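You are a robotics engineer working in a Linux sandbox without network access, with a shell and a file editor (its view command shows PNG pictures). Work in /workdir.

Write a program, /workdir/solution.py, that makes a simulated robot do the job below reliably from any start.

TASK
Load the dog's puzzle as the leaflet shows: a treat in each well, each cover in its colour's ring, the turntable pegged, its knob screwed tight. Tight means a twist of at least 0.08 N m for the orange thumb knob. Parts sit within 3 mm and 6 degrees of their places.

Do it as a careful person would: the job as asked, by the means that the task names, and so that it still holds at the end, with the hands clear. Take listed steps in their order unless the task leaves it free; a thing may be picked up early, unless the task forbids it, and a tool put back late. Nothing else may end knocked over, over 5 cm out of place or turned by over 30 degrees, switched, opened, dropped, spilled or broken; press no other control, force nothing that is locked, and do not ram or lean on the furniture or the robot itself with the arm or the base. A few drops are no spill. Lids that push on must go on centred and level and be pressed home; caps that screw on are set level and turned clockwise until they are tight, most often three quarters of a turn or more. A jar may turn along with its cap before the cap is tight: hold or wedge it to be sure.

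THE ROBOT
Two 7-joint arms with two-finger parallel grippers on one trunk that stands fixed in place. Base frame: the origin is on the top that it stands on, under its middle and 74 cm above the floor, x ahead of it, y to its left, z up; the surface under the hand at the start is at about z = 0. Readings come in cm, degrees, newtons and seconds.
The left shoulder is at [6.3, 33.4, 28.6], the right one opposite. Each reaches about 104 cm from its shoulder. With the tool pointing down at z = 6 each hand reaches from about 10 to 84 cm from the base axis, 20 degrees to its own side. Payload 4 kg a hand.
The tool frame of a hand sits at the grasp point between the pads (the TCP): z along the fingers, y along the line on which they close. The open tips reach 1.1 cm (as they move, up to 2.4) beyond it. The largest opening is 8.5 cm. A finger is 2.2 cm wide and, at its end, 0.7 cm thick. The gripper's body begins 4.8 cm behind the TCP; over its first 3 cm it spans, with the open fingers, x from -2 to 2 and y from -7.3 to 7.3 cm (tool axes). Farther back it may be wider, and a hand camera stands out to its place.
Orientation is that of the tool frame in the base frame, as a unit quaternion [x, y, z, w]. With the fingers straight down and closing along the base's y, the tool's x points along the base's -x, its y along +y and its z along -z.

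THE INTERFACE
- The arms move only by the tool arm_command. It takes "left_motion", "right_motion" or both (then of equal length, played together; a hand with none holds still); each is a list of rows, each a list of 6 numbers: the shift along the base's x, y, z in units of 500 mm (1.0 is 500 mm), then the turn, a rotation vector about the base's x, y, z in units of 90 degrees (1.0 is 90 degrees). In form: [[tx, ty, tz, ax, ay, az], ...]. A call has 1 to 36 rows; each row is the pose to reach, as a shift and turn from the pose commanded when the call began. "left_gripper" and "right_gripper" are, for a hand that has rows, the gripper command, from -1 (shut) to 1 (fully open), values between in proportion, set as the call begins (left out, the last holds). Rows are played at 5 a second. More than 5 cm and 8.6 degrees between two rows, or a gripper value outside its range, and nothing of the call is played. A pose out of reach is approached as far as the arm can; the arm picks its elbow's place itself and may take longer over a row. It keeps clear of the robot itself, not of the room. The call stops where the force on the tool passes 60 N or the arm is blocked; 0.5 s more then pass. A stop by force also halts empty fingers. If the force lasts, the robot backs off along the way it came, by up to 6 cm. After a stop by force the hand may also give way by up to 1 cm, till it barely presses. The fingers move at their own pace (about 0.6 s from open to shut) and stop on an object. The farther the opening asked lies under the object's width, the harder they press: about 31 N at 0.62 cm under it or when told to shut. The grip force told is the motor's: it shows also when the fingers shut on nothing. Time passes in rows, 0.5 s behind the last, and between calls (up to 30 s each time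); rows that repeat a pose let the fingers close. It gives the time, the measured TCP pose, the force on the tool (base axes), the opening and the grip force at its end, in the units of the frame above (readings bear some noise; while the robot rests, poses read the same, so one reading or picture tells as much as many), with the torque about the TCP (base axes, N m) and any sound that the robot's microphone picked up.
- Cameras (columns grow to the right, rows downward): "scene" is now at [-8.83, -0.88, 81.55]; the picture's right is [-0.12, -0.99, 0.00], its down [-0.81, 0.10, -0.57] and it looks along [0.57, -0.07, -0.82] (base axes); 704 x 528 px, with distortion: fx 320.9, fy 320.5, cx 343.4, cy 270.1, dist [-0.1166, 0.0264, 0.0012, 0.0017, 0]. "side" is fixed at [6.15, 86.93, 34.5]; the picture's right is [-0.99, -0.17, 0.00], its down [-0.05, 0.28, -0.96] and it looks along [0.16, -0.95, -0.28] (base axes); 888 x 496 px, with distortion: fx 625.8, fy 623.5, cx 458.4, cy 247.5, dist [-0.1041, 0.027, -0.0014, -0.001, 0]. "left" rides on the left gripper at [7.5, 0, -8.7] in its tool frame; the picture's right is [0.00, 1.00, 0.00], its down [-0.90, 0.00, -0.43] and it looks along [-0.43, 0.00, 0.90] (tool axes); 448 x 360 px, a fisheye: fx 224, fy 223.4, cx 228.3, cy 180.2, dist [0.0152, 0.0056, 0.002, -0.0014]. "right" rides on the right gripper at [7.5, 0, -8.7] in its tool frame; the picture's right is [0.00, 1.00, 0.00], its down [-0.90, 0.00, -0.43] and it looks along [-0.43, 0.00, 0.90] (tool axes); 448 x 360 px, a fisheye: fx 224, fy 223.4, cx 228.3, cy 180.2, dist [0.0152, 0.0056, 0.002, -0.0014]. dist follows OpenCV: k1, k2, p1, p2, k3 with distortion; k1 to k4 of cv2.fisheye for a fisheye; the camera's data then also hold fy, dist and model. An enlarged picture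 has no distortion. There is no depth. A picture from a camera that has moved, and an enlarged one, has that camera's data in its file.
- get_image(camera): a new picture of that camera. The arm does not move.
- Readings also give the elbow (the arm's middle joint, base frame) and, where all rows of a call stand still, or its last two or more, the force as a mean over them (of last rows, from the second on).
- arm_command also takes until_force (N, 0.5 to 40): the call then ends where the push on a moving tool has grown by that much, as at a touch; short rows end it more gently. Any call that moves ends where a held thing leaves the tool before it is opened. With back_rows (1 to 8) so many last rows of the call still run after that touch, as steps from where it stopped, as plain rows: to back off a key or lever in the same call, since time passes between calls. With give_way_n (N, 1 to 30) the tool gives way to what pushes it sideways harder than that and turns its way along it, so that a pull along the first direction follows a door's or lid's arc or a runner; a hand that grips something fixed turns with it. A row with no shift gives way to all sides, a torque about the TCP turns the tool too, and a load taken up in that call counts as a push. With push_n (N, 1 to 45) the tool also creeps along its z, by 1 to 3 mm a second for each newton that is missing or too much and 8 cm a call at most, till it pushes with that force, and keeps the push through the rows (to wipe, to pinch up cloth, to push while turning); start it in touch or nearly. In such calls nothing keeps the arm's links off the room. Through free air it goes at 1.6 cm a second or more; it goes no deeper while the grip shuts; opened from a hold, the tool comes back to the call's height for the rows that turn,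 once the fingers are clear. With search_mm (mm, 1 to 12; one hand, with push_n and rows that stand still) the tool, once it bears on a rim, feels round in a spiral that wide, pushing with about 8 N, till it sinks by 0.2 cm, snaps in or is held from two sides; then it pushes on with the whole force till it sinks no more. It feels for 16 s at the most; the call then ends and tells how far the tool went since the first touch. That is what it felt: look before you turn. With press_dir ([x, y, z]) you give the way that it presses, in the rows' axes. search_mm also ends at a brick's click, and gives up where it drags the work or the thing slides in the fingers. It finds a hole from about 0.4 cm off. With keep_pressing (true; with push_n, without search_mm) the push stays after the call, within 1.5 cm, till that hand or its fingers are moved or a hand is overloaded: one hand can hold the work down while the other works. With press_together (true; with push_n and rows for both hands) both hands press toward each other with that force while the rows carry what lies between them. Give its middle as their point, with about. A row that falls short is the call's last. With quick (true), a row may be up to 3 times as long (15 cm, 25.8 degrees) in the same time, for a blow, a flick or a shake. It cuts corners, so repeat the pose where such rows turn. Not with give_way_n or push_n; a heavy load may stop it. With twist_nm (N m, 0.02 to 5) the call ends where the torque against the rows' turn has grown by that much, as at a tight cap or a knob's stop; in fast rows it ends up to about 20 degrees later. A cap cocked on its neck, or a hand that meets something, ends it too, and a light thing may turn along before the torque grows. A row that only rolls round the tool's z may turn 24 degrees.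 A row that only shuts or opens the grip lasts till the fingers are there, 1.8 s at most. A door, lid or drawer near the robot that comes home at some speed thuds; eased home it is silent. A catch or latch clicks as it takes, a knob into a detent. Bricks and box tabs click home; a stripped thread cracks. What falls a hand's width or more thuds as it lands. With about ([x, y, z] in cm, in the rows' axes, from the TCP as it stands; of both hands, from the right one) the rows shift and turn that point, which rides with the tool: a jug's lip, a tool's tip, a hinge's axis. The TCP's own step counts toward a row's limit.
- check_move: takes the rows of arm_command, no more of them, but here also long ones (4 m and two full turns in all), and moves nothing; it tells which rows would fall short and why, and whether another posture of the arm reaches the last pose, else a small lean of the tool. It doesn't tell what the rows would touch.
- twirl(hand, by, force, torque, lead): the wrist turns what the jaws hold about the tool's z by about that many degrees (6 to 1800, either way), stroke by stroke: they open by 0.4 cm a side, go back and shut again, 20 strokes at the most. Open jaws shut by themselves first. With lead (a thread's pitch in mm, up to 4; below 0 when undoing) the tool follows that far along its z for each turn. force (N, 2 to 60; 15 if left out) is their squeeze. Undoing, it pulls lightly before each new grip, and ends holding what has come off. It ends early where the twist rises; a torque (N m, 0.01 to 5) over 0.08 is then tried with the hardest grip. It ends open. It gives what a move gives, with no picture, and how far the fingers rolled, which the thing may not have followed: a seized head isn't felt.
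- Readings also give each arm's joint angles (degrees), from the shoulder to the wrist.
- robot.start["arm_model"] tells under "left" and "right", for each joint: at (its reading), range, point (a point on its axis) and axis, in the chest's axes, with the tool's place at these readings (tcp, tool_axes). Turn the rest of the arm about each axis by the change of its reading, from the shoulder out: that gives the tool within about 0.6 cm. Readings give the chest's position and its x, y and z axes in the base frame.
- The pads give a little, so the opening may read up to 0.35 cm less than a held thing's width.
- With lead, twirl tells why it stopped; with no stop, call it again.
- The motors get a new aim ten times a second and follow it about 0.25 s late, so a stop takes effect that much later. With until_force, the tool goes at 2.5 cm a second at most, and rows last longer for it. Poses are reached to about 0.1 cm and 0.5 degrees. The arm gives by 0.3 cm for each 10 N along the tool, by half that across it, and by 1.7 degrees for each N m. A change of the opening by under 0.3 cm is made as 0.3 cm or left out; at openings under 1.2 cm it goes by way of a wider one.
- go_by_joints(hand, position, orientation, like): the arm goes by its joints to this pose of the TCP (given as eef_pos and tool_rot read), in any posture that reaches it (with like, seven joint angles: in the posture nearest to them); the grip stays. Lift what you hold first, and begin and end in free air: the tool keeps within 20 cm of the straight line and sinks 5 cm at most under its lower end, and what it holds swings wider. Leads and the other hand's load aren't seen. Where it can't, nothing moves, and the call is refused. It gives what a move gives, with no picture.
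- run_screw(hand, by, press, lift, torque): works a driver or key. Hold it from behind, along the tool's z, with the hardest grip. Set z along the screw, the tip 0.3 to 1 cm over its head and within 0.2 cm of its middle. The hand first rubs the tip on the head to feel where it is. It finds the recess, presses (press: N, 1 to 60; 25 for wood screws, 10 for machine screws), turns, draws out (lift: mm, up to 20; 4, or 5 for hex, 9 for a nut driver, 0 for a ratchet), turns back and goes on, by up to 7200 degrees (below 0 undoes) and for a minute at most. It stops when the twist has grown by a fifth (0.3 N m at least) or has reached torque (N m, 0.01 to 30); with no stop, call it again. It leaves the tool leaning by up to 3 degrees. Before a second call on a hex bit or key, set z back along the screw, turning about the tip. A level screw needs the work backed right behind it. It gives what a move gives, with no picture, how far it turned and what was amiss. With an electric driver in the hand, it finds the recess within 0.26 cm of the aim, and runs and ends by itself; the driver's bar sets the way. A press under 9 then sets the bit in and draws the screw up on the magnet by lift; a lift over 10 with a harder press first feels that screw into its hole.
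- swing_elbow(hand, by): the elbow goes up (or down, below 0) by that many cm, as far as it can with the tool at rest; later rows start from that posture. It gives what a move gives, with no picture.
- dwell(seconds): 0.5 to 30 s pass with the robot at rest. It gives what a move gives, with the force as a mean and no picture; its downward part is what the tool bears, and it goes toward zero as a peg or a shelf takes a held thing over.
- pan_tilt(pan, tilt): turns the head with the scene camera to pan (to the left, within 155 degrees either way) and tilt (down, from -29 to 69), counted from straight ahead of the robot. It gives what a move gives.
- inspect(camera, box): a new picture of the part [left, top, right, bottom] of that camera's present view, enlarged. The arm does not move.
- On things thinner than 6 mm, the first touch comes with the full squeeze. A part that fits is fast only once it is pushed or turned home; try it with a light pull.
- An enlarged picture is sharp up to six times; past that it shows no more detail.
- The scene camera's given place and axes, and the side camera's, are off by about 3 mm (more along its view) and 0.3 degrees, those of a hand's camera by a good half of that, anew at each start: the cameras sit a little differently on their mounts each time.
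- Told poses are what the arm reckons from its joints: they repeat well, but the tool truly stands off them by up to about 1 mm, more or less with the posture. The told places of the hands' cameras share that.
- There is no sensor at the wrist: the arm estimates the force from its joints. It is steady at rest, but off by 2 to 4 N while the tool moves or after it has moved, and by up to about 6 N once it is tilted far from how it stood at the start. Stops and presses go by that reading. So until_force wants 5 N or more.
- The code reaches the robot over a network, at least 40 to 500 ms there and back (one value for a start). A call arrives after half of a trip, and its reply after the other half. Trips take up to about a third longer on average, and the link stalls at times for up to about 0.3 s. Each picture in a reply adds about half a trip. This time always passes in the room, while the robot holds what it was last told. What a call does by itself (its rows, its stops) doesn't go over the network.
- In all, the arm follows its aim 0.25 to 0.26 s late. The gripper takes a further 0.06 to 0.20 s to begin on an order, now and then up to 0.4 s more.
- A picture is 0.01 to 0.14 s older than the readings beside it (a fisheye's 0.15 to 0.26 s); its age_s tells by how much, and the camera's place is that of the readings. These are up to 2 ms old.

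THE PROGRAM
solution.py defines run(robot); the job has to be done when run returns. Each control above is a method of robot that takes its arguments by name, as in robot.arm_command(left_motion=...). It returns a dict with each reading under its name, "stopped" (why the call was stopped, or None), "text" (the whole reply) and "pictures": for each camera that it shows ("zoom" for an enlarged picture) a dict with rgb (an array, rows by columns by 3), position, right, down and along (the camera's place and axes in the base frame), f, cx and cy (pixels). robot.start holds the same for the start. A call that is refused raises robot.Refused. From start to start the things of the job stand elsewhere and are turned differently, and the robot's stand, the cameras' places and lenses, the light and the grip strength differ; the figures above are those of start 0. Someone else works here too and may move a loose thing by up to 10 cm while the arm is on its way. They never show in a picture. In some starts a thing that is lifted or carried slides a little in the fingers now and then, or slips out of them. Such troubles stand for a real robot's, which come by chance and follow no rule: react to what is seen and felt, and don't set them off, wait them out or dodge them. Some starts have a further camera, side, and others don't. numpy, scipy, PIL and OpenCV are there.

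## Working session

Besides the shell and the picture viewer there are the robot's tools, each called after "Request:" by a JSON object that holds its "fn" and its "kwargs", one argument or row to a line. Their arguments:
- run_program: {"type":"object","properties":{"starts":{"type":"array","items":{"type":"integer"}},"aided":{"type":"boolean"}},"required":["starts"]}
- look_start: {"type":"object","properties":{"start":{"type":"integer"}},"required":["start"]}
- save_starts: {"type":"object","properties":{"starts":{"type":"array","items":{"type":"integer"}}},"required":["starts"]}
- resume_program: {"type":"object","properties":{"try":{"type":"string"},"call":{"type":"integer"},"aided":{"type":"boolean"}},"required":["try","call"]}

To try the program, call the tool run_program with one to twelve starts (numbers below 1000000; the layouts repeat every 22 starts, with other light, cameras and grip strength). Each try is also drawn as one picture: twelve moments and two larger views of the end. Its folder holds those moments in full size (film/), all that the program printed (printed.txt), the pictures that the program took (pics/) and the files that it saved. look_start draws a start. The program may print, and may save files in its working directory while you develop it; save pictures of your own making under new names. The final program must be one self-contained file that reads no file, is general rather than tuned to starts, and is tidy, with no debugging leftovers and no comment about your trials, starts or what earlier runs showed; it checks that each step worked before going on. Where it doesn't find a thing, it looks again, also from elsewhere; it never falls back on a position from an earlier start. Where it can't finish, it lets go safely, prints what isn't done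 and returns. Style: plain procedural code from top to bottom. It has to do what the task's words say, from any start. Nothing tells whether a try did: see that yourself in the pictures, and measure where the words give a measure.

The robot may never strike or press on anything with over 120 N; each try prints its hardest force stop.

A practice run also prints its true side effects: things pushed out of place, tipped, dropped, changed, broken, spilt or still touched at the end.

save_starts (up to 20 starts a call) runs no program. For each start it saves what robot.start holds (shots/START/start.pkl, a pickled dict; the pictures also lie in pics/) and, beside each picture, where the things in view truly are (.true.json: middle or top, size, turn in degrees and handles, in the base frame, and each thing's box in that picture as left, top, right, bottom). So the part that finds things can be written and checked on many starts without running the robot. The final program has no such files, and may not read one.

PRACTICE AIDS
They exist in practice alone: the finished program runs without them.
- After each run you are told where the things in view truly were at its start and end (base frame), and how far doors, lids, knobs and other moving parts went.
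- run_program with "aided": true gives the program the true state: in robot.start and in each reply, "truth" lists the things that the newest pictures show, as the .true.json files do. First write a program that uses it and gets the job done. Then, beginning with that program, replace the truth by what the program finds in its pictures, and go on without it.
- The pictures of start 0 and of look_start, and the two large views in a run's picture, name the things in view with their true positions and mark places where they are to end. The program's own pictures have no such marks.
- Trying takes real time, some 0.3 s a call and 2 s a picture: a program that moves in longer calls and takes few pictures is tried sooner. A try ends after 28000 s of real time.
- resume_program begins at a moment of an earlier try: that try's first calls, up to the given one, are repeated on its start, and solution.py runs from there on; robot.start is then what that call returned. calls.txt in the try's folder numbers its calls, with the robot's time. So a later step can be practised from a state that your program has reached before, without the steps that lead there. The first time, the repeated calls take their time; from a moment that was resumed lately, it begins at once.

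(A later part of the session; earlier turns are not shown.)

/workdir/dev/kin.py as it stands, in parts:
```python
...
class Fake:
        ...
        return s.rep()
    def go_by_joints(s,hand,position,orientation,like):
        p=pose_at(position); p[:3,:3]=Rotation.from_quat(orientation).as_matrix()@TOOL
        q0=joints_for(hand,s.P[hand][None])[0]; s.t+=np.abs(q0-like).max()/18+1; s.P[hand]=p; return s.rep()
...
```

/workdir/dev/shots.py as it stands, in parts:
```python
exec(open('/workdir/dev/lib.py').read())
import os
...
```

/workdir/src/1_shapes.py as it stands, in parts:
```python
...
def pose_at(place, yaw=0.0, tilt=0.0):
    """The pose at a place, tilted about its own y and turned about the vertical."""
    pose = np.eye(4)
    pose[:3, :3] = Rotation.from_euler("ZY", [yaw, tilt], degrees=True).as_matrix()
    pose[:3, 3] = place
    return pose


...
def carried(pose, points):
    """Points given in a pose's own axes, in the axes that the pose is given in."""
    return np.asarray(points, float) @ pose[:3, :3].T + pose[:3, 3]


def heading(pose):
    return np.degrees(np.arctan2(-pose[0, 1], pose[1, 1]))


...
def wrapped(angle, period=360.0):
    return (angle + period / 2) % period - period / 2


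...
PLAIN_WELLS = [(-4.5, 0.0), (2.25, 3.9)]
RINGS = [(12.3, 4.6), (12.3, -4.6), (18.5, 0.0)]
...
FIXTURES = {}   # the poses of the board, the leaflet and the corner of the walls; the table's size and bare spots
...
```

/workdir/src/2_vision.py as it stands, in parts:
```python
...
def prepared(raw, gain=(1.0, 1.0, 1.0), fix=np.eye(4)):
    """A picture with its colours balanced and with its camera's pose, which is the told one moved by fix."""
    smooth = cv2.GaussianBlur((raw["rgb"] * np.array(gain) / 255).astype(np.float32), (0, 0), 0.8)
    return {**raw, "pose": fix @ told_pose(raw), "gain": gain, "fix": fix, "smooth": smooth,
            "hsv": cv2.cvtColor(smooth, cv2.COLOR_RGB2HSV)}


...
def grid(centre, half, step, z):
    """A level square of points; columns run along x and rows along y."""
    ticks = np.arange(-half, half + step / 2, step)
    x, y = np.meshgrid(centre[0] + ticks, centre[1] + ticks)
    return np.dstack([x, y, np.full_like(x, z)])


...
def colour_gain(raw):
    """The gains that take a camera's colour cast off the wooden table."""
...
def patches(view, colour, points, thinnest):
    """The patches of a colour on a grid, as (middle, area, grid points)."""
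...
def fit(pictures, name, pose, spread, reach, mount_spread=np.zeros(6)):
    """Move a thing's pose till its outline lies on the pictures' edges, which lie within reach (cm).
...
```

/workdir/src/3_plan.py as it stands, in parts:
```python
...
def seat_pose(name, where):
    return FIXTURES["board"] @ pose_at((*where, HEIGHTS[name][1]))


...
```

```bash
cd /workdir && for d in runs/020_* runs/021_*; do echo "$d pan_tilt=$(grep -c pan_tilt $d/calls.txt) at $(grep pan_tilt $d/calls.txt | awk '{printf "%s ", $2}') twirl=$(grep -c twirl $d/calls.txt) same=$(cmp -s $d/solution.py solution.py && echo yes)"; done
```

```text
runs/020_start146 pan_tilt=1 at 24.7  twirl=4 same=yes
runs/020_start147 pan_tilt=1 at 22.9  twirl=4 same=yes
runs/020_start148 pan_tilt=1 at 24.4  twirl=4 same=yes
runs/020_start149 pan_tilt=1 at 23.9  twirl=4 same=yes
runs/020_start150 pan_tilt=1 at 23.6  twirl=4 same=yes
runs/020_start151 pan_tilt=1 at 23.1  twirl=4 same=yes
runs/020_start152 pan_tilt=1 at 21.5  twirl=4 same=yes
runs/020_start153 pan_tilt=1 at 23.4  twirl=4 same=yes
runs/020_start154 pan_tilt=1 at 22.3  twirl=4 same=yes
runs/020_start155 pan_tilt=1 at 22.1  twirl=4 same=yes
runs/020_start156 pan_tilt=1 at 23.4  twirl=4 same=yes
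runs/021_start157 pan_tilt=2 at 23.0 303.7  twirl=4 same=yes
runs/021_start158 pan_tilt=1 at 22.7  twirl=4 same=yes
runs/021_start159 pan_tilt=4 at 24.6 386.5 860.2 924.9  twirl=4 same=yes
runs/021_start160 pan_tilt=1 at 23.4  twirl=4 same=yes
runs/021_start161 pan_tilt=1 at 25.3  twirl=4 same=yes
runs/021_start162 pan_tilt=1 at 24.4  twirl=4 same=yes
runs/021_start163 pan_tilt=2 at 21.7 405.2  twirl=4 same=yes
runs/021_start164 pan_tilt=2 at 21.5 652.3  twirl=4 same=yes
runs/021_start165 pan_tilt=2 at 24.2 466.6  twirl=4 same=yes
runs/021_start166 pan_tilt=1 at 23.2  twirl=4 same=yes
runs/021_start167 pan_tilt=1 at 23.0  twirl=4 same=yes
```

```bash
cd /workdir && ls runs/021_start159/pics | wc -l; ls runs/021_start159/pics | grep png | tr '\n' ' '; echo; cat dev/lib.py | head -80
```

```text
322
000_left.png 000_right.png 000_scene.png 000_side.png 011_scene.png 012_zoom.png 013_zoom.png 015_left.png 017_right.png 018_zoom.png 020_zoom.png 021_zoom.png 022_zoom.png 023_zoom.png 024_zoom.png 025_zoom.png 026_zoom.png 027_zoom.png 028_zoom.png 030_zoom.png 034_left.png 038_left.png 042_left.png 049_right.png 053_right.png 057_right.png 066_left.png 067_zoom.png 075_left.png 076_zoom.png 084_left.png 085_zoom.png 086_zoom.png 096_left.png 097_zoom.png 102_left.png 103_zoom.png 111_left.png 112_zoom.png 121_left.png 122_zoom.png 123_zoom.png 137_left.png 138_zoom.png 143_left.png 144_zoom.png 150_left.png 151_zoom.png 162_left.png 163_zoom.png 164_zoom.png 176_right.png 177_zoom.png 181_right.png 182_zoom.png 190_right.png 191_zoom.png 198_right.png 199_zoom.png 200_zoom.png 212_right.png 213_zoom.png 217_right.png 218_zoom.png 221_right.png 222_zoom.png 239_right.png 240_zoom.png 241_zoom.png 255_right.png 256_zoom.png 262_right.png 263_zoom.png 268_right.png 269_zoom.png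 285_right.png 286_zoom.png 301_scene.png 302_zoom.png 303_zoom.png 305_left.png 307_right.png 308_zoom.png 309_zoom.png 310_zoom.png 311_zoom.png 312_zoom.png 313_zoom.png 317_right.png 318_zoom.png 321_right.png 322_zoom.png 334_right.png 335_zoom.png 346_right.png 347_zoom.png 352_left.png 353_zoom.png 361_left.png 362_zoom.png 368_left.png 369_zoom.png 370_zoom.png 378_left.png 379_zoom.png 383_left.png 384_zoom.png 391_left.png 392_zoom.png 405_left.png 406_zoom.png 407_zoom.png 434_left.png 435_zoom.png 440_right.png 441_zoom.png 446_right.png 447_zoom.png 455_right.png 456_zoom.png 457_zoom.png 468_right.png 469_zoom.png 475_left.png 476_zoom.png 480_left.png 481_zoom.png 489_left.png 490_zoom.png 491_zoom.png 503_left.png 504_zoom.png 510_right.png 511_zoom.png 518_right.png 519_zoom.png 534_scene.png 535_zoom.png 536_zoom.png 538_left.png 540_right.png 541_zoom.png 545_left.png 546_zoom.png 552_left.png 553_zoom.png 575_scene.png 576_zoom.png 577_zoom.png 579_left.png 581_right.png 582_zoom.png 586_left.png 587_zoom.png 591_left.png 592_zoom.png 608_left.png 609_zoom.png 610_zoom.png 625_left.png 626_zoom.png 
import glob,pickle,sys,numpy as np,cv2
src=''.join(open(f).read() for f in sorted(glob.glob('/workdir/src/[0-9]_*.py')))
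exec(compile(src,'main','exec'))
np.set_printoptions(precision=2,suppress=True,linewidth=200)
def overlay(pic,name,pose,scale=1.0,im=None,col=(255,0,255)):
    if im is None: im=cv2.resize(pic['rgb'],None,fx=scale,fy=scale,interpolation=cv2.INTER_CUBIC).copy()
    pts,_,_=outline_points([(carried(pose,b),s) for b,s in SHAPES[name]],pic['pose'][:3,3])
    for u in project(pic,pts):
        if u[0]>-1000: cv2.circle(im,tuple(int(v) for v in ((u+.5)*scale-.5)*8),8,col,-1,cv2.LINE_AA,3)
    return im
def sheet(ims,cols,path='/tmp/v.png',w=None):
    if w: ims=[cv2.resize(i,(w,int(w*i.shape[0]/i.shape[1])),interpolation=cv2.INTER_AREA) for i in ims]
    H=max(i.shape[0] for i in ims); W=max(i.shape[1] for i in ims); rows=-(-len(ims)//cols)
    out=np.zeros((rows*H,cols*W,3),np.uint8)
    for k,i in enumerate(ims): out[k//cols*H:k//cols*H+i.shape[0],k%cols*W:k%cols*W+i.shape[1]]=i
    cv2.imwrite(path,out[:,:,::-1])
def board_truth(t):
    a=np.radians(t['yaw']); return pose_at([t['centre'][0]-6.9*np.cos(a),t['centre'][1]-6.9*np.sin(a),3.2],t['yaw'])
TN={'red cover':'red puzzle cover','yellow cover':'yellow puzzle cover','green cover':'green puzzle cover','turntable':'puzzle turntable','peg':'locking peg','knob':'orange thumb knob','treat':'dog treat','board':'puzzle board','stand':'peg stand'}
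def calls(kind,*pats):
    for d in sorted(sum((glob.glob('/workdir/runs/'+p) for p in pats),[])):
        try: C=pickle.load(open(d+'/calls.pkl','rb'))
        except FileNotFoundError: continue
        for c in C:
            if c['call']==kind: yield c
def pic(entry):
    raw,gain,mount=entry; f=raw['file'] if raw['file'].startswith('/') else '/workdir/'+raw['file']
    if mount.shape==(6,): mount=told_pose(raw)@nudged(np.eye(4),mount)@np.linalg.inv(told_pose(raw))
    return prepared({**raw,'rgb':cv2.imread(f)[:,:,::-1].copy()},gain,mount)
def restore(c):
    import copy
    st=copy.deepcopy(c['state'])
    FIXTURES.clear(); FIXTURES.update(st['FIXTURES']); LOOSE.clear(); LOOSE.update(st['LOOSE']); PLACED[:]=st['PLACED']
def truth_of(c,name,point):
    T=[t for t in c['truth'] or [] if t['name']==TN[name]]
    return min(T,key=lambda t:np.linalg.norm(point-t['centre'])) if T else None
```

View /workdir/runs/021_start159/film.png

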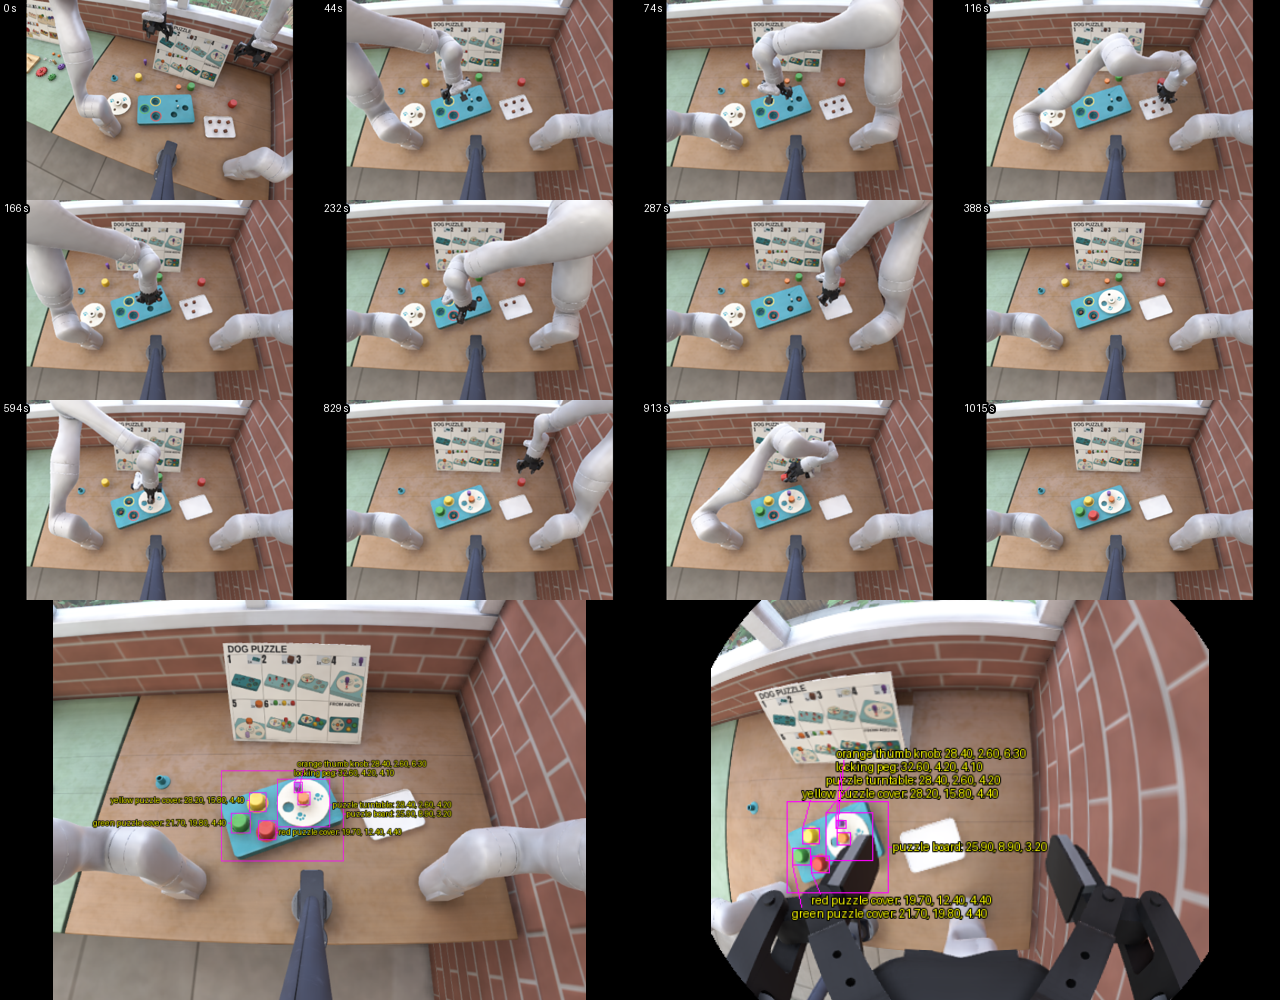

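```bash
cd /workdir && cat > dev/contact.py <<'EOF'
"""contact.py RUN FROM TO [kind] : contact sheet of a run's pictures -> /tmp/v.png"""
import sys,glob,os,cv2,numpy as np
run,lo,hi=sys.argv[1],int(sys.argv[2]),int(sys.argv[3]); kinds=sys.argv[4].split(',') if len(sys.argv)>4 else ['left','right']
out=sys.argv[5] if len(sys.argv)>5 else '/tmp/v.png'
fs=[f for f in sorted(glob.glob(f'/workdir/runs/{run}/pics/*.png')) if lo<=int(os.path.basename(f)[:3])<=hi and os.path.basename(f)[4:-4] in kinds]
ims=[]
for f in fs:
    im=cv2.resize(cv2.imread(f),(336,270),interpolation=cv2.INTER_AREA); cv2.putText(im,os.path.basename(f)[:-4],(4,18),0,0.6,(0,255,255),2); ims.append(im)
cols=4; rows=-(-len(ims)//cols); S=np.zeros((rows*270,cols*336,3),np.uint8)
for k,i in enumerate(ims): S[k//cols*270:k//cols*270+270,k%cols*336:k%cols*336+336]=i
cv2.imwrite(out,S); print(len(ims))
EOF
python3 dev/contact.py 021_start159 60 322 left,right
```

```text
27
```

View /tmp/v.png

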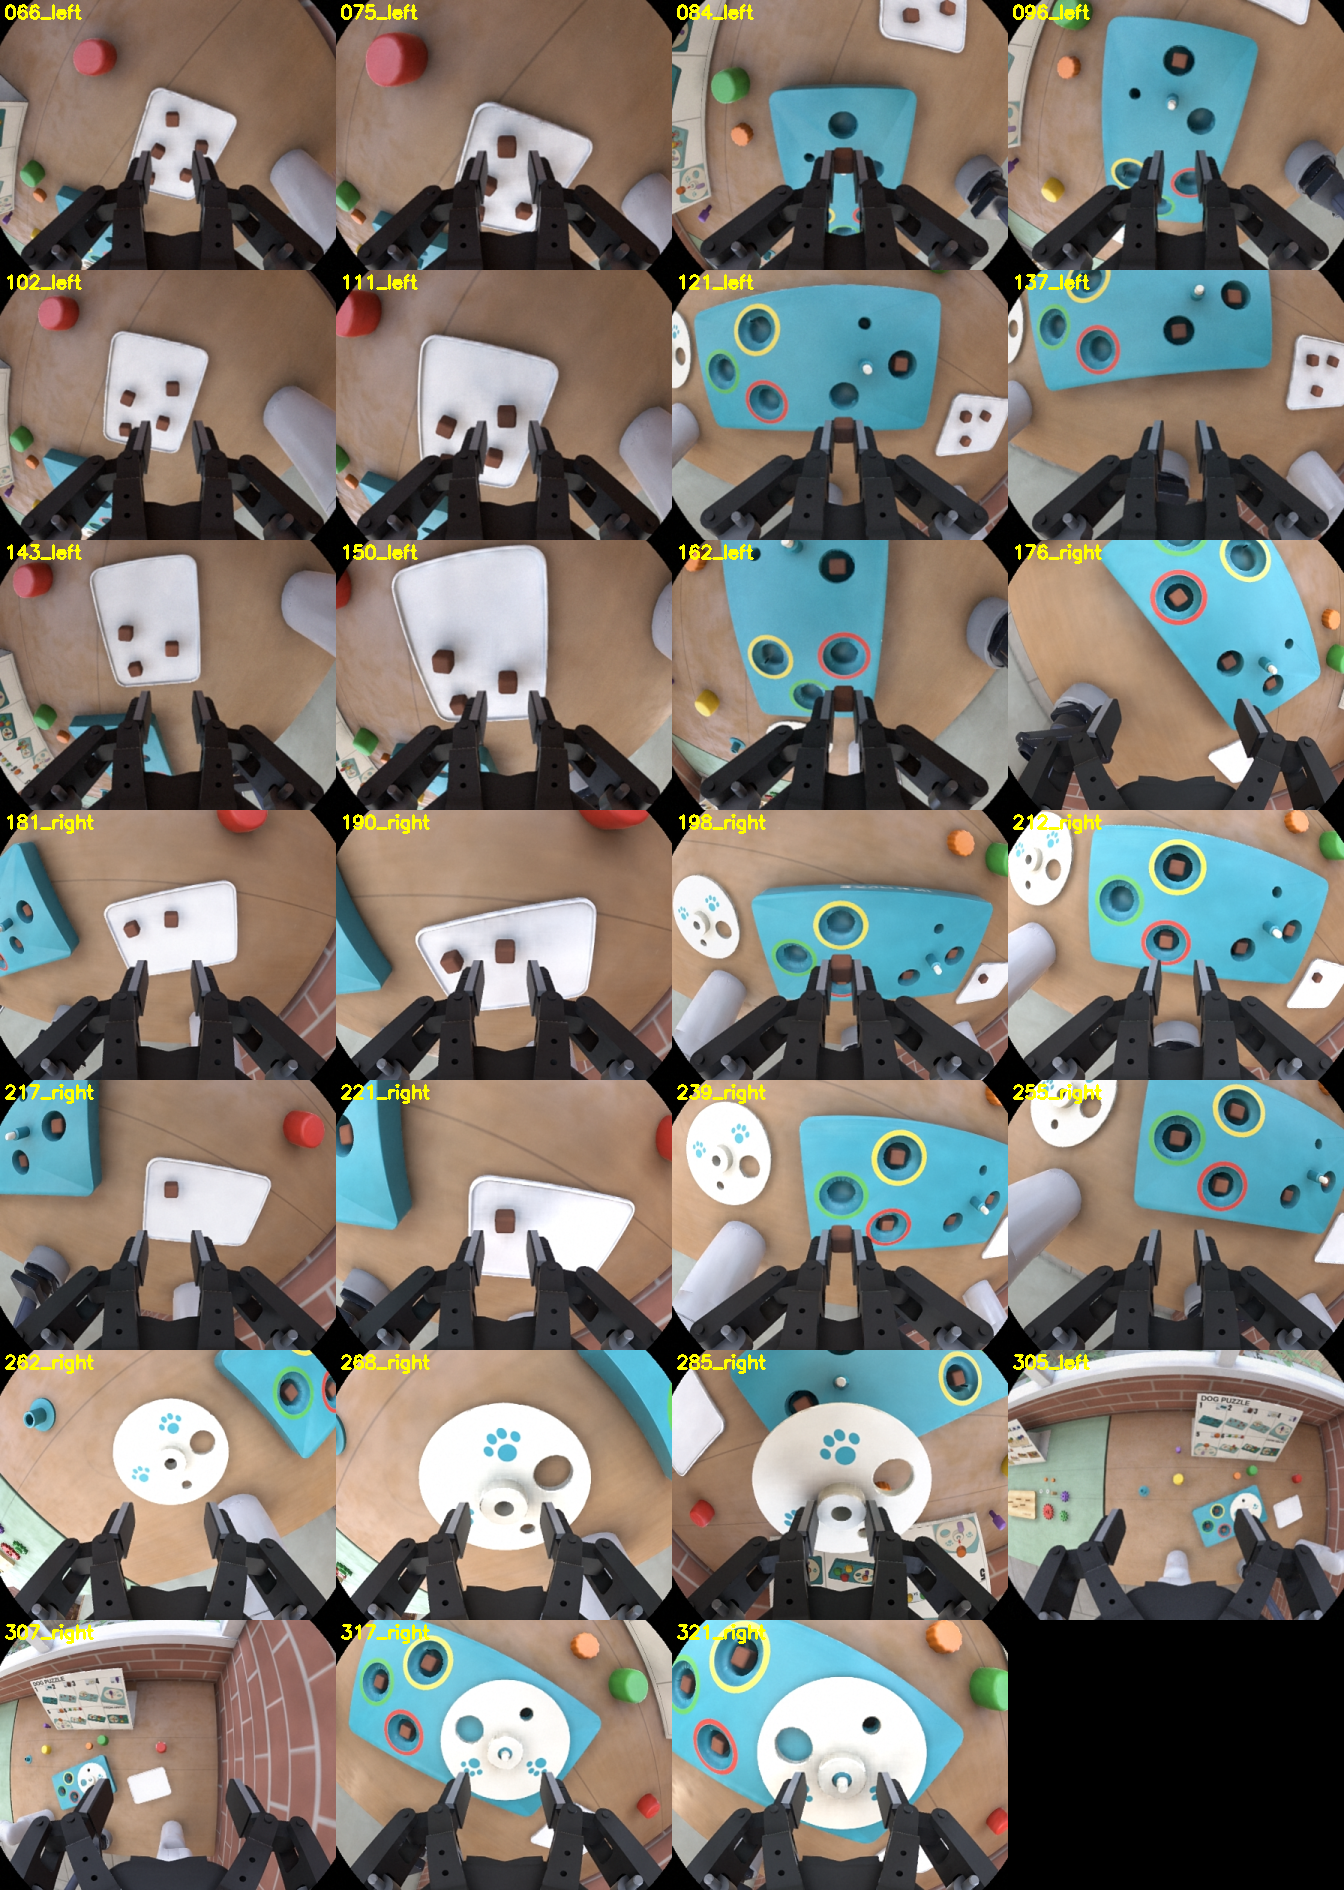

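```bash
cd /workdir && cat > dev/around.py <<'EOF'
"""around.py RUN... : for each later survey, the hand pictures before and after it -> /tmp/v.png"""
import sys,glob,os,cv2,numpy as np
rows=[]
for run in sys.argv[1:]:
    fs=sorted(glob.glob(f'/workdir/runs/{run}/pics/*.png')); names=[os.path.basename(f)[:-4] for f in fs]
    wide=[(f,n) for f,n in zip(fs,names) if n[4:] in('left','right','scene')]
    idx=[i for i,(f,n) in enumerate(wide) if n[4:]=='scene' and int(n[:3])>20]
    for i in idx:
        row=[]
        for f,n in wide[i-3:i+1]+wide[i+3:i+4]:
            im=cv2.imread(f)
            if n[4:]=='scene': im=im[90:430,130:570]
            im=cv2.resize(im,(300,240),interpolation=cv2.INTER_AREA); cv2.putText(im,run[-3:]+' '+n,(4,18),0,0.55,(0,255,255),2); row.append(im)
        rows.append(np.hstack(row))
cv2.imwrite('/tmp/v.png',np.vstack(rows))
EOF
python3 dev/around.py 021_start157 021_start159 021_start163 021_start164 021_start165
for s in 157 159 163 164 165; do echo "== $s"; grep -B14 pan_tilt runs/021_start$s/calls.txt | tail -n +12 | awk '{printf "%s:%s:%s ", $1,$2,$4} /pan_tilt/{print ""}'; done
```

```text
== 157
242:286.6:dwell 243:286.6:get_image 244:286.7:inspect 245:288.4:arm_command 246:290.6:go_by_joints 247:292.8:go_by_joints 248:295.8:go_by_joints 249:297.6:go_by_joints 250:299.8:go_by_joints 251:301.3:arm_command 252:302.7:arm_command 253:303.7:pan_tilt 
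== 159
252:367.9:arm_command 253:369.1:arm_command 254:370.0:arm_command 255:370.9:arm_command 256:372.2:arm_command 257:373.7:arm_command 258:374.8:arm_command 259:378.4:go_by_joints 260:381.9:go_by_joints 261:383.7:arm_command 262:385.3:arm_command 263:386.5:pan_tilt 
--:: 471:838.0:get_image 472:838.3:inspect 473:839.4:arm_command 474:841.8:arm_command 475:842.7:arm_command 476:843.6:arm_command 477:845.6:arm_command 478:847.8:arm_command 479:849.7:go_by_joints 480:851.2:arm_command 481:852.1:arm_command 482:855.9:go_by_joints 483:857.4:arm_command 484:858.9:arm_command 485:860.2:pan_tilt 
--:: 511:890.5:arm_command 512:892.9:arm_command 513:893.8:arm_command 514:895.8:arm_command 515:897.4:arm_command 516:898.7:go_by_joints 517:904.2:go_by_joints 518:905.4:go_by_joints 519:912.7:arm_command 520:914.5:arm_command 521:916.6:arm_command 522:921.0:go_by_joints 523:922.5:arm_command 524:923.6:arm_command 525:924.9:pan_tilt 
== 163
294:384.0:arm_command 295:384.8:arm_command 296:387.0:arm_command 297:388.4:arm_command 298:390.4:arm_command 299:392.9:go_by_joints 300:394.5:arm_command 301:397.8:go_by_joints 302:401.1:go_by_joints 303:402.7:arm_command 304:404.1:arm_command 305:405.2:pan_tilt 
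== 164
350:634.8:inspect 351:636.3:arm_command 352:640.4:go_by_joints 353:641.6:dwell 354:641.7:get_image 355:641.9:inspect 356:642.2:inspect 357:644.0:arm_command 358:648.5:go_by_joints 359:649.8:arm_command 360:651.2:arm_command 361:652.3:pan_tilt 
== 165
277:443.8:arm_command 278:445.0:arm_command 279:446.2:arm_command 280:447.4:arm_command 281:449.8:arm_command 282:451.4:arm_command 283:453.9:arm_command 284:455.5:arm_command 285:461.3:go_by_joints 286:463.2:arm_command 287:465.2:arm_command 288:466.6:pan_tilt 
```

View /tmp/v.png

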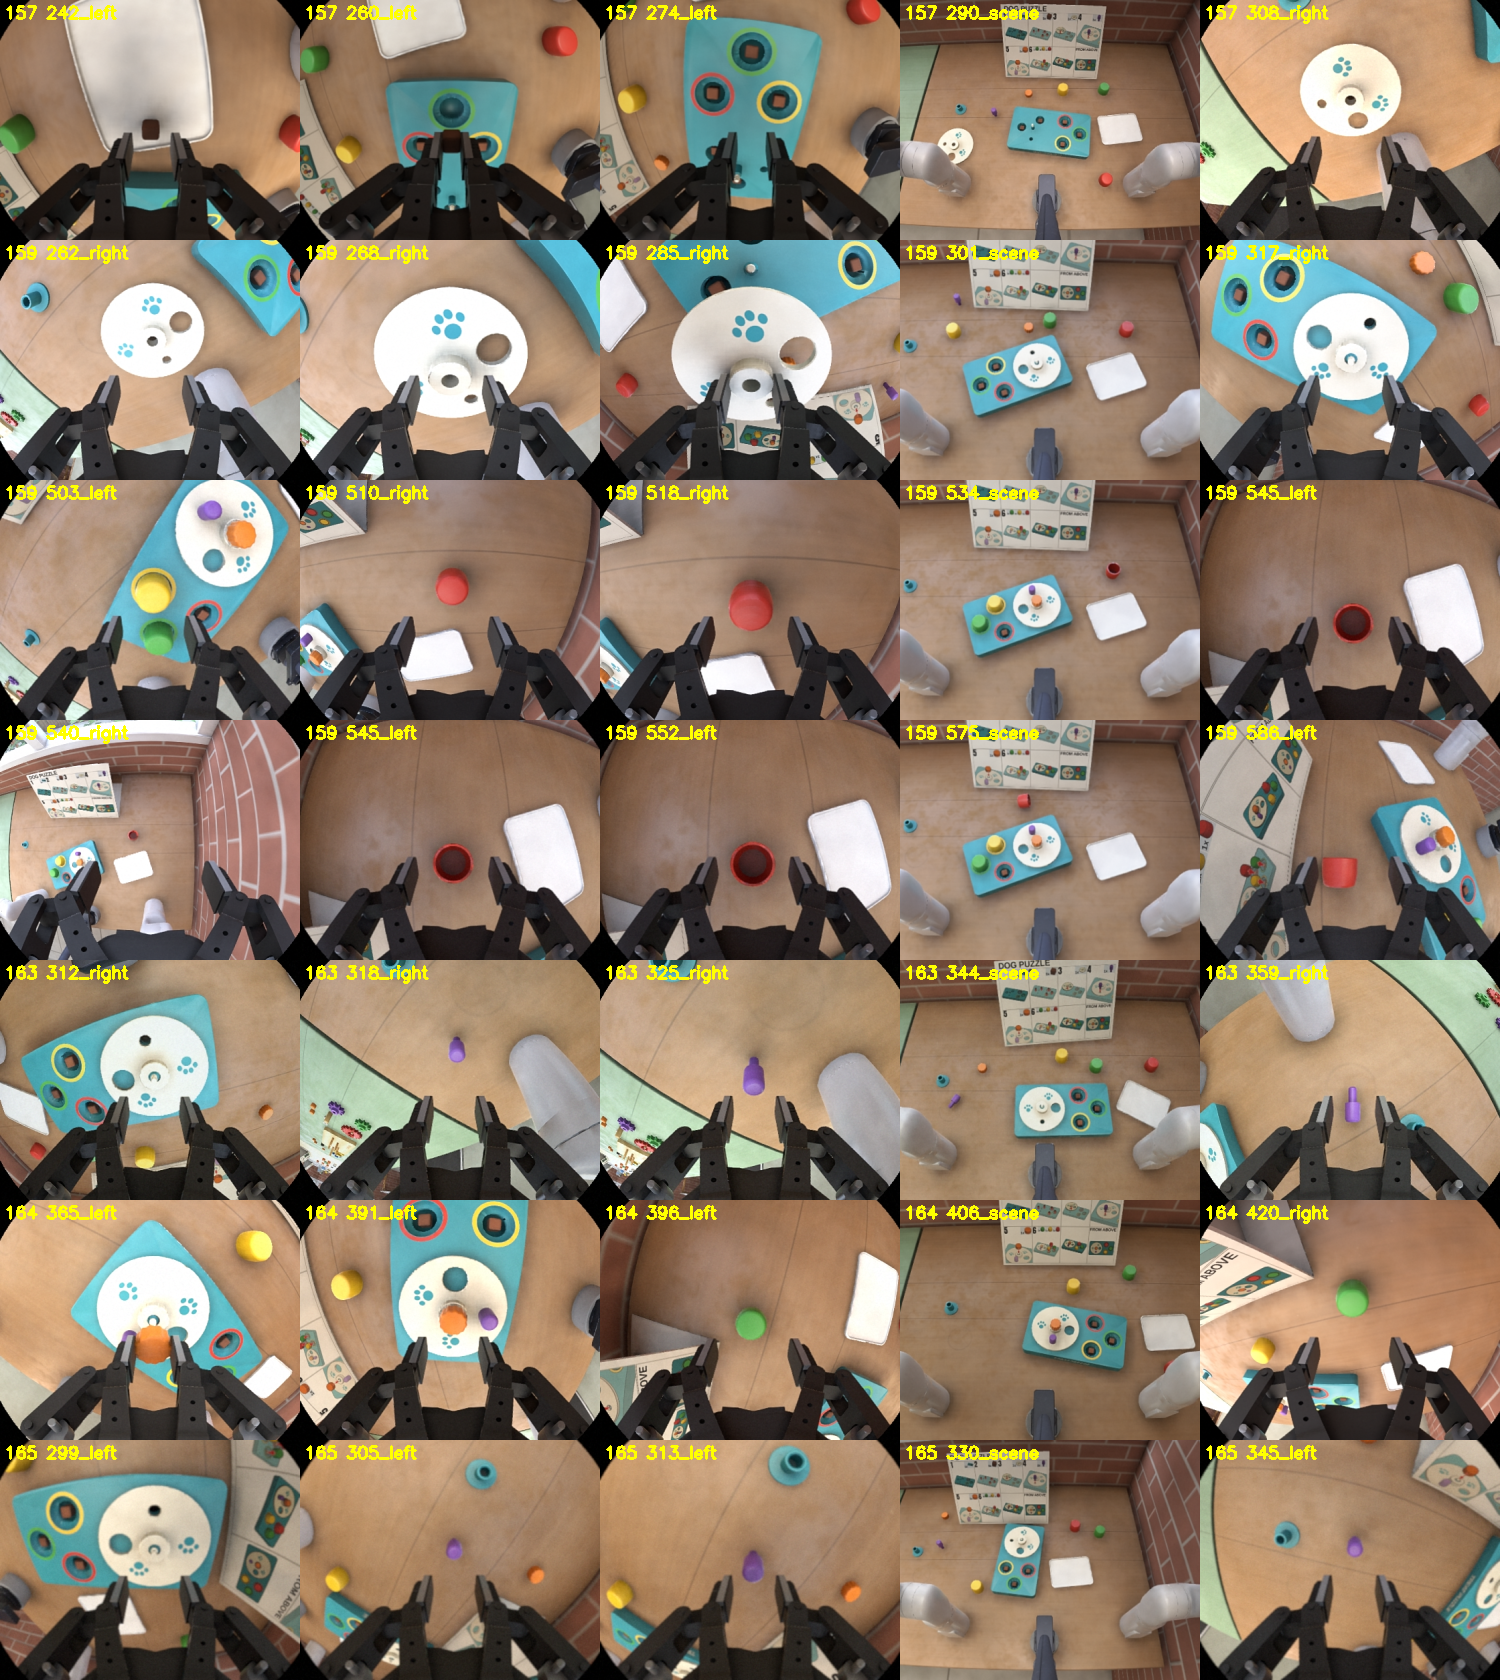

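```bash
cd /workdir && cat > /tmp/chk.py <<'EOF'
import numpy as np
# start: board(x,y,yaw), treats[(x,y,yaw)], red, yellow, green, turntable(x,y,yaw), peg, knob
D={
146:((25.5,-13.6,-77),[(28.4,-8.3,-77),(22.2,-19.9,-78),(28.1,-24.9,17),(31.2,-18.0,-77),(23.1,-2.4,14)],(31.2,-17.9),(22.3,-20.0),(28.1,-25.0),(24.1,-6.9,-77),(19.6,-7.9),(24.1,-6.9)),
147:((26.7,-7.8,9),[(33.0,-11.4,-82),(31.4,-2.4,-80),(38.1,-5.8,9),(15.7,-9.6,-80),(21.6,-4.6,-169)],(31.4,-2.4),(32.8,-11.4),(38.2,-5.9),(20.0,-8.9,9),(20.7,-13.3),(20.0,-8.9)),
148:((29.1,5.5,-91),[(24.5,0.1,-91),(33.1,10.0,-91),(29.2,16.8,-91),(33.6,0.0,-93),(28.9,-6.1,-88)],(33.6,-0.1),(24.4,0.2),(29.0,-6.1),(29.3,12.4,-91),(24.8,12.4),(29.3,12.3)),
149:((21.3,5.2,96),[(25.3,11.2,6),(20.1,16.8,-81),(22.4,-5.9,-84),(16.2,10.2,-169),(18.0,0.3,-84)],(16.2,10.2),(25.3,11.1),(20.1,16.8),(22.0,-1.6,95),(26.5,-1.2),(22.0,-1.6)),
150:((24.6,13.5,-178),[(18.8,18.0,4),(12.8,13.2,-88),(35.9,13.9,2),(19.2,8.8,-88),(29.1,9.8,2)],(19.3,8.7),(18.9,18.0),(12.9,13.2),(31.4,13.8,-178),(31.2,18.2),(31.4,13.7)),
151:((29.6,11.4,12),[(24.4,14.4,-79),(34.2,17.1,-78),(18.6,9.3,12),(36.0,8.0,-78),(41.0,13.8,12)],(34.1,17.0),(35.9,8.1),(41.2,13.7),(23.0,10.1,11),(23.9,5.7),(23.0,10.1)),
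152:((27.0,7.4,64),[(32.0,17.9,-25),(21.6,4.9,-26),(22.2,-2.9,-113),(25.3,14.4,-116),(33.4,10.4,-23)],(25.3,14.4),(33.6,10.3),(32.1,17.9),(24.1,1.2,64),(28.1,-0.6),(24.1,1.2)),
153:((30.2,-22.3,-2),[(25.7,-18.2,-2),(35.7,-17.8,-3),(41.9,-22.7,1),(35.4,-27.0,-92),(18.9,-21.8,-2)],(35.8,-17.9),(35.4,-27.1),(41.8,-22.7),(23.3,-22.1,-2),(23.2,-26.6),(23.4,-22.0)),
154:((24.3,-12.0,-101),[(28.9,-8.3,-100),(18.7,-16.6,-102),(22.2,-23.4,-11),(26.3,-0.9,-11),(27.9,-18.3,-8)],(27.8,-18.2),(18.7,-16.6),(22.1,-23.5),(25.6,-5.3,-101),(21.2,-4.5),(25.5,-5.3)),
155:((24.3,20.3,97),[(28.2,26.4,-83),(22.9,32.0,-83),(19.1,25.3,-80),(21.0,15.2,-84),(25.6,9.1,-83)],(19.1,25.2),(28.2,26.3),(22.9,31.9),(25.1,13.5,98),(29.6,14.1),(25.1,13.5)),
156:((26.5,14.9,-93),[(30.9,9.1,-96),(21.7,9.8,-93),(30.5,19.4,-6),(27.0,26.3,-93),(25.7,3.2,-93)],(30.8,9.2),(21.7,9.7),(25.9,3.2),(26.9,21.7,-93),(22.4,21.9),(26.8,21.7)),
157:((26.1,-1.2,-97),[(30.6,2.6,-7),(24.6,-12.8,-97),(30.0,-7.3,-97),(20.7,-6.1,-97),(27.5,9.9,-98)],(30.0,-7.3),(20.9,-6.1),(24.6,-12.8),(27.0,5.4,-97),(22.5,6.0),(26.9,5.5)),
158:((31.3,2.4,6),[(43.0,3.7,-84),(36.3,7.6,-84),(20.2,1.2,6),(37.3,-1.6,-84),(26.5,5.9,-84)],(36.3,7.6),(37.3,-1.6),(42.9,3.6),(24.6,1.8,6),(25.0,-2.7),(24.6,1.7)),
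159:((25.9,8.9,111),[(21.8,19.9,-70),(28.2,15.8,-72),(19.7,12.4,-69),(23.9,3.3,22)],(19.7,12.4),(28.2,15.8),(21.7,19.8),(28.4,2.6,111),(32.6,4.2),(28.4,2.6)),
160:((28.0,-14.9,-85),[(33.0,-19.9,-85),(27.1,-3.5,5),(24.0,-20.7,7),(31.5,-10.0,-85),(29.1,-26.5,-81)],(33.0,-20.0),(24.0,-20.9),(29.1,-26.5),(27.4,-8.1,-85),(22.9,-8.5),(27.4,-8.2)),
161:((25.3,6.2,-153),[(18.3,7.8,-63),(14.9,0.8,-65),(31.2,4.9,-63),(22.6,-0.4,-60),(35.4,11.4,26)],(22.6,-0.4),(18.3,7.7),(14.9,0.9),(31.4,9.3,-152),(29.3,13.3),(31.3,9.3)),
162:((19.2,3.4,-107),[(13.3,-0.5,-17),(22.1,-3.2,-107),(22.7,14.2,-16),(24.3,6.6,-18),(15.8,-7.9,-108)],(22.0,-3.2),(13.3,-0.5),(15.8,-7.7),(21.2,9.9,-106),(16.9,11.2),(21.2,9.9)),
163:((20.3,-6.0,-90),[(24.2,-1.5,-90),(24.9,-11.5,-90),(20.4,5.4,-1),(15.7,-11.4,-91),(20.4,-17.6,-4)],(24.9,-11.4),(15.7,-11.5),(20.3,-17.6),(20.4,0.9,-90),(15.9,0.9),(20.3,0.8)),
164:((26.8,-10.2,-101),[(31.5,-6.5,-99),(30.1,-16.4,-9),(24.4,-21.6,-15),(21.2,-14.7,-101),(29.0,1.0,75)],(30.1,-16.4),(21.2,-14.7),(24.5,-21.6),(28.1,-3.5,-101),(23.7,-2.6),(28.1,-3.5)),
165:((32.9,10.5,173),[(21.3,11.9,-96),(26.9,6.7,-97),(44.1,9.2,-7),(27.9,15.7,-97),(37.1,6.2,-7)],(26.9,6.6),(28.0,15.8),(21.2,11.9),(39.7,9.7,173),(40.2,14.1),(39.7,9.7)),
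166:((30.4,-2.3,168),[(24.0,-5.7,-103),(19.0,0.1,-10),(34.1,-7.1,-102),(41.5,-4.8,-103),(26.0,3.3,-103)],(24.1,-5.6),(26.1,3.3),(19.0,0.1),(37.1,-3.8,167),(38.1,0.6),(37.1,-3.8)),
167:((27.7,-16.1,-88),[(31.4,-11.5,-87),(23.3,-21.8,2),(32.5,-21.4,4),(28.2,-27.8,-90),(27.2,-4.8,94)],(32.5,-21.4),(23.3,-21.8),(28.2,-27.8),(27.4,-9.3,-87),(22.9,-9.5),(27.4,-9.3)),
}
W=np.array([(-4.5,0),(2.25,3.9),(12.3,4.6),(12.3,-4.6),(18.5,0)])
for s,(b,T,r,y,g,tt,p,k) in D.items():
    a=np.radians(b[2]); R=np.array([[np.cos(a),-np.sin(a)],[np.sin(a),np.cos(a)]])
    loc=lambda q:(np.array(q[:2])-b[:2])@R+(6.85,0)
    dt=[np.linalg.norm(W-loc(t),axis=1) for t in T]
    print(s,'wells',sorted(int(d.argmin()) for d in dt),'treat %.1f mm %d deg'%(10*max(d.min() for d in dt),max(abs((t[2]-b[2]+45)%90-45) for t in T)),
      'covers %.1f'%(10*max(np.linalg.norm(loc(c)-w) for c,w in zip((r,y,g),W[2:]))),
      'turntable %.1f %d deg'%(10*np.linalg.norm(loc(tt)),abs(tt[2]-b[2])),'peg %.1f'%(10*np.linalg.norm(loc(p)-(0,-4.5))),'knob %.1f'%(10*np.linalg.norm(loc(k))))
EOF
python3 /tmp/chk.py; cmp solution.py runs/021_start167/solution.py && echo "solution.py is the build that was run"; grep -nE "open\(|pickle|truth|aided|imread|imwrite" solution.py
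cp solution.py backup/solution_final.py
```

```text
146 wells [0, 1, 2, 3, 4] treat 2.1 mm 4 deg covers 0.8 turntable 1.4 0 deg peg 0.5 knob 1.4
147 wells [0, 1, 2, 3, 4] treat 2.2 mm 2 deg covers 0.9 turntable 0.7 0 deg peg 0.6 knob 0.7
148 wells [0, 1, 2, 3, 4] treat 1.1 mm 3 deg covers 1.1 turntable 1.0 0 deg peg 0.8 knob 0.9
149 wells [0, 1, 2, 3, 4] treat 2.1 mm 5 deg covers 0.8 turntable 0.2 1 deg peg 0.6 knob 0.2
150 wells [0, 1, 2, 3, 4] treat 2.4 mm 2 deg covers 1.3 turntable 0.8 0 deg peg 1.0 knob 0.6
151 wells [0, 1, 2, 3, 4] treat 2.8 mm 1 deg covers 2.4 turntable 1.6 1 deg peg 1.4 knob 1.6
152 wells [0, 1, 2, 3, 4] treat 2.0 mm 3 deg covers 1.0 turntable 1.1 0 deg peg 1.4 knob 1.1
153 wells [0, 1, 2, 3, 4] treat 1.4 mm 3 deg covers 0.9 turntable 0.7 0 deg peg 0.4 knob 0.8
154 wells [0, 1, 2, 3, 4] treat 1.7 mm 3 deg covers 1.4 turntable 0.3 0 deg peg 0.8 knob 1.1
155 wells [0, 1, 2, 3, 4] treat 1.5 mm 3 deg covers 0.6 turntable 0.3 1 deg peg 0.5 knob 0.3
156 wells [0, 1, 2, 3, 4] treat 2.0 mm 3 deg covers 0.8 turntable 0.6 0 deg peg 0.8 knob 0.7
157 wells [0, 1, 2, 3, 4] treat 3.0 mm 1 deg covers 1.3 turntable 2.1 0 deg peg 1.5 knob 1.0
158 wells [0, 1, 2, 3, 4] treat 2.1 mm 0 deg covers 1.0 turntable 1.6 0 deg peg 1.0 knob 1.1
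159 wells [1, 2, 3, 4] treat 1.7 mm 3 deg covers 1.7 turntable 1.1 0 deg peg 0.9 knob 1.1
160 wells [0, 1, 2, 3, 4] treat 1.3 mm 4 deg covers 2.0 turntable 0.2 0 deg peg 0.4 knob 1.2
161 wells [0, 1, 2, 3, 4] treat 1.1 mm 3 deg covers 1.4 turntable 0.1 1 deg peg 0.6 knob 1.0
162 wells [0, 1, 2, 3, 4] treat 1.9 mm 1 deg covers 1.0 turntable 0.5 1 deg peg 0.7 knob 0.5
163 wells [0, 1, 2, 3, 4] treat 1.1 mm 4 deg covers 0.5 turntable 1.1 0 deg peg 1.1 knob 0.5
164 wells [0, 1, 2, 3, 4] treat 1.8 mm 4 deg covers 1.8 turntable 0.3 0 deg peg 0.2 knob 0.3
165 wells [0, 1, 2, 3, 4] treat 1.7 mm 1 deg covers 1.4 turntable 0.3 0 deg peg 0.6 knob 0.3
166 wells [0, 1, 2, 3, 4] treat 1.4 mm 2 deg covers 0.8 turntable 0.8 1 deg peg 1.0 knob 0.8
167 wells [0, 1, 2, 3, 4] treat 1.4 mm 2 deg covers 1.1 turntable 0.8 1 deg peg 1.1 knob 0.8
solution.py is the build that was run
```

```bash
cd /workdir && cat > /tmp/chk2.py <<'EOF'
exec(open('/tmp/chk.py').read().split('for s,(b')[0])
import json,os
exec(open('/workdir/dev/lib.py').read())
def load(f):
    raw=json.load(open(f[:-4]+'.json')); raw['rgb']=cv2.imread(f)[:,:,::-1].copy(); return raw
allo=[]
for s,(b,T,*_) in D.items():
    d=glob.glob(f'/workdir/runs/02[01]_start{s}')[0]
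    fs=sorted(glob.glob(d+'/pics/*.png')); gains={}; last={}
    a=np.radians(b[2]); B=pose_at((b[0]-6.9*np.cos(a),b[1]-6.9*np.sin(a),3.2),b[2])
    for f,nxt in zip(fs,fs[1:]):
        cam=os.path.basename(f)[4:-4]; n=int(os.path.basename(f)[:3])
        if cam not in('left','right') or n==0: continue
        raw=load(f)
        if cam not in gains: gains[cam]=colour_gain(raw)
        eye=carried(np.linalg.inv(B),np.array(raw['position']))
        for w in PLAIN_WELLS+RINGS:
            if np.hypot(*(eye[:2]-w))<0.8 and abs(eye[2]-19)<0.5 and 'zoom' in nxt:
                view=[prepared(raw,gains[cam]),prepared(load(nxt),gains[cam])]
                FIXTURES['board']=B.copy()
                pose,share,_=fit(view,'board',B,np.array([1,1,0.3,0.3,0.3,5.]),0.6); FIXTURES['board']=pose
                goal=seat_pose('treat',w)
                found=patches(view,'brown',grid(goal[:2,3],2.6,0.04,goal[2,3]+1.45),0.7)
                if not found: continue
                _,area,group=max(found,key=lambda p:p[1])
                c,_,yaw=cv2.minAreaRect(group[:,:2].astype(np.float32))
                off=carried(np.linalg.inv(goal),np.array([*c,goal[2,3]]))[:2]*10
                last.setdefault(w,[]).append((n,round(float(np.hypot(*off)),1),round(wrapped(yaw-heading(goal),90))))
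                allo.append(off)
    print(s,[last.get(w) for w in PLAIN_WELLS+RINGS],flush=True)
EOF
timeout 560 python3 /tmp/chk2.py
```

```text
146 [[(110, 1.8, 2)], [(158, 3.9, 4), (173, 1.0, 1)], [(215, 0.5, 1)], [(256, 0.5, 0)], [(303, 0.9, 4)]]
147 [[(119, 1.4, 0)], [(155, 0.1, 3)], [(192, 0.9, 0)], [(239, 1.6, -1)], [(280, 0.9, 0)]]
148 [[(98, 1.2, 1)], [(143, 0.2, 1)], [(189, 0.8, 1)], [(223, 0.4, 1)], [(262, 0.4, 6), (275, 0.9, 1)]]
149 [[(101, 2.2, -1)], [(139, 0.6, 0)], [(182, 0.7, 5)], [(222, 0.7, 0)], [(269, 0.7, -6), (280, 0.1, 2)]]
150 [[(104, 0.4, -2)], [(149, 0.9, 1)], [(188, 0.7, 1)], [(233, 0.8, 1)], [(266, 1.1, -2)]]
151 [[(100, 1.2, 0)], [(148, 0.4, 0)], [(185, 0.6, 2)], [(219, 0.5, 1)], [(257, 1.4, 1)]]
152 [[(98, 0.6, 3)], [(139, 0.4, 0)], [(178, 0.8, -1)], [(213, 1.3, 3)], [(250, 1.1, 0)]]
153 [[(103, 1.0, -1)], [(142, 0.6, 2)], [(178, 1.1, 2)], [(219, 0.4, 2)], [(252, 0.3, 2)]]
154 [[(105, 0.8, -1)], [(139, 0.5, 0)], [(176, 1.7, 2)], [(220, 0.5, 5), (236, 0.1, -2)], [(283, 1.1, 0)]]
155 [[(105, 2.7, 0), (120, 1.5, 1)], [(165, 0.8, -1)], [(210, 1.2, 3)], [(251, 0.8, -1)], [(286, 1.1, -1)]]
156 [[(92, 0.4, 3)], [(136, 1.5, -3)], [(174, 1.1, -4)], [(214, 1.7, -1)], [(245, 2.2, 0)]]
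157 [[(101, 0.8, 0)], [(135, 1.5, 1)], [(180, 0.7, 0)], [(228, 1.0, 0)], [(274, 0.3, 0)]]
158 [[(110, 1.0, 1)], [(149, 0.8, 0)], [(183, 0.8, 1)], [(215, 0.8, -1)], [(255, 1.4, 0)]]
159 [[(96, 1.2, -2)], [(137, 0.8, -1)], [(176, 0.3, -1)], [(212, 0.7, -3)], [(255, 0.3, -2)]]
160 [[(103, 1.9, 2)], [(144, 0.6, 0)], [(181, 1.5, -1)], [(229, 0.6, -5), (243, 1.2, 2)], [(279, 0.5, -1), (290, 0.5, 4)]]
161 [[(105, 0.8, -1)], [(142, 0.3, -1)], [(183, 0.2, 3)], [(227, 0.5, -1)], [(268, 0.7, -2)]]
162 [[(102, 1.4, 2)], [(141, 0.7, -2)], [(201, 0.9, -1)], [(243, 0.7, 1)], [(287, 1.0, 0)]]
163 [[(101, 0.6, -1)], [(140, 1.2, -1)], [(184, 0.6, -1)], [(231, 0.4, -1)], [(268, 1.2, -4)]]
164 [[(99, 0.3, -2)], [(138, 0.5, 4)], [(185, 0.7, 4)], [(230, 0.9, 1)], [(276, 0.7, -4)]]
165 [[(98, 0.6, 1)], [(144, 1.4, 0)], [(183, 0.4, 1)], [(213, 0.1, 0)], [(255, 0.6, 1)]]
166 [[(91, 0.6, -1)], [(132, 0.8, 1)], [(175, 1.3, -1)], [(208, 0.8, 0)], [(246, 0.7, 3)]]
167 [[(101, 4.2, -2), (119, 0.4, 1)], [(164, 2.8, -2), (175, 0.8, 1)], [(213, 0.4, 1)], [(252, 0.8, -2)], [(287, 0.6, -2)]]
```

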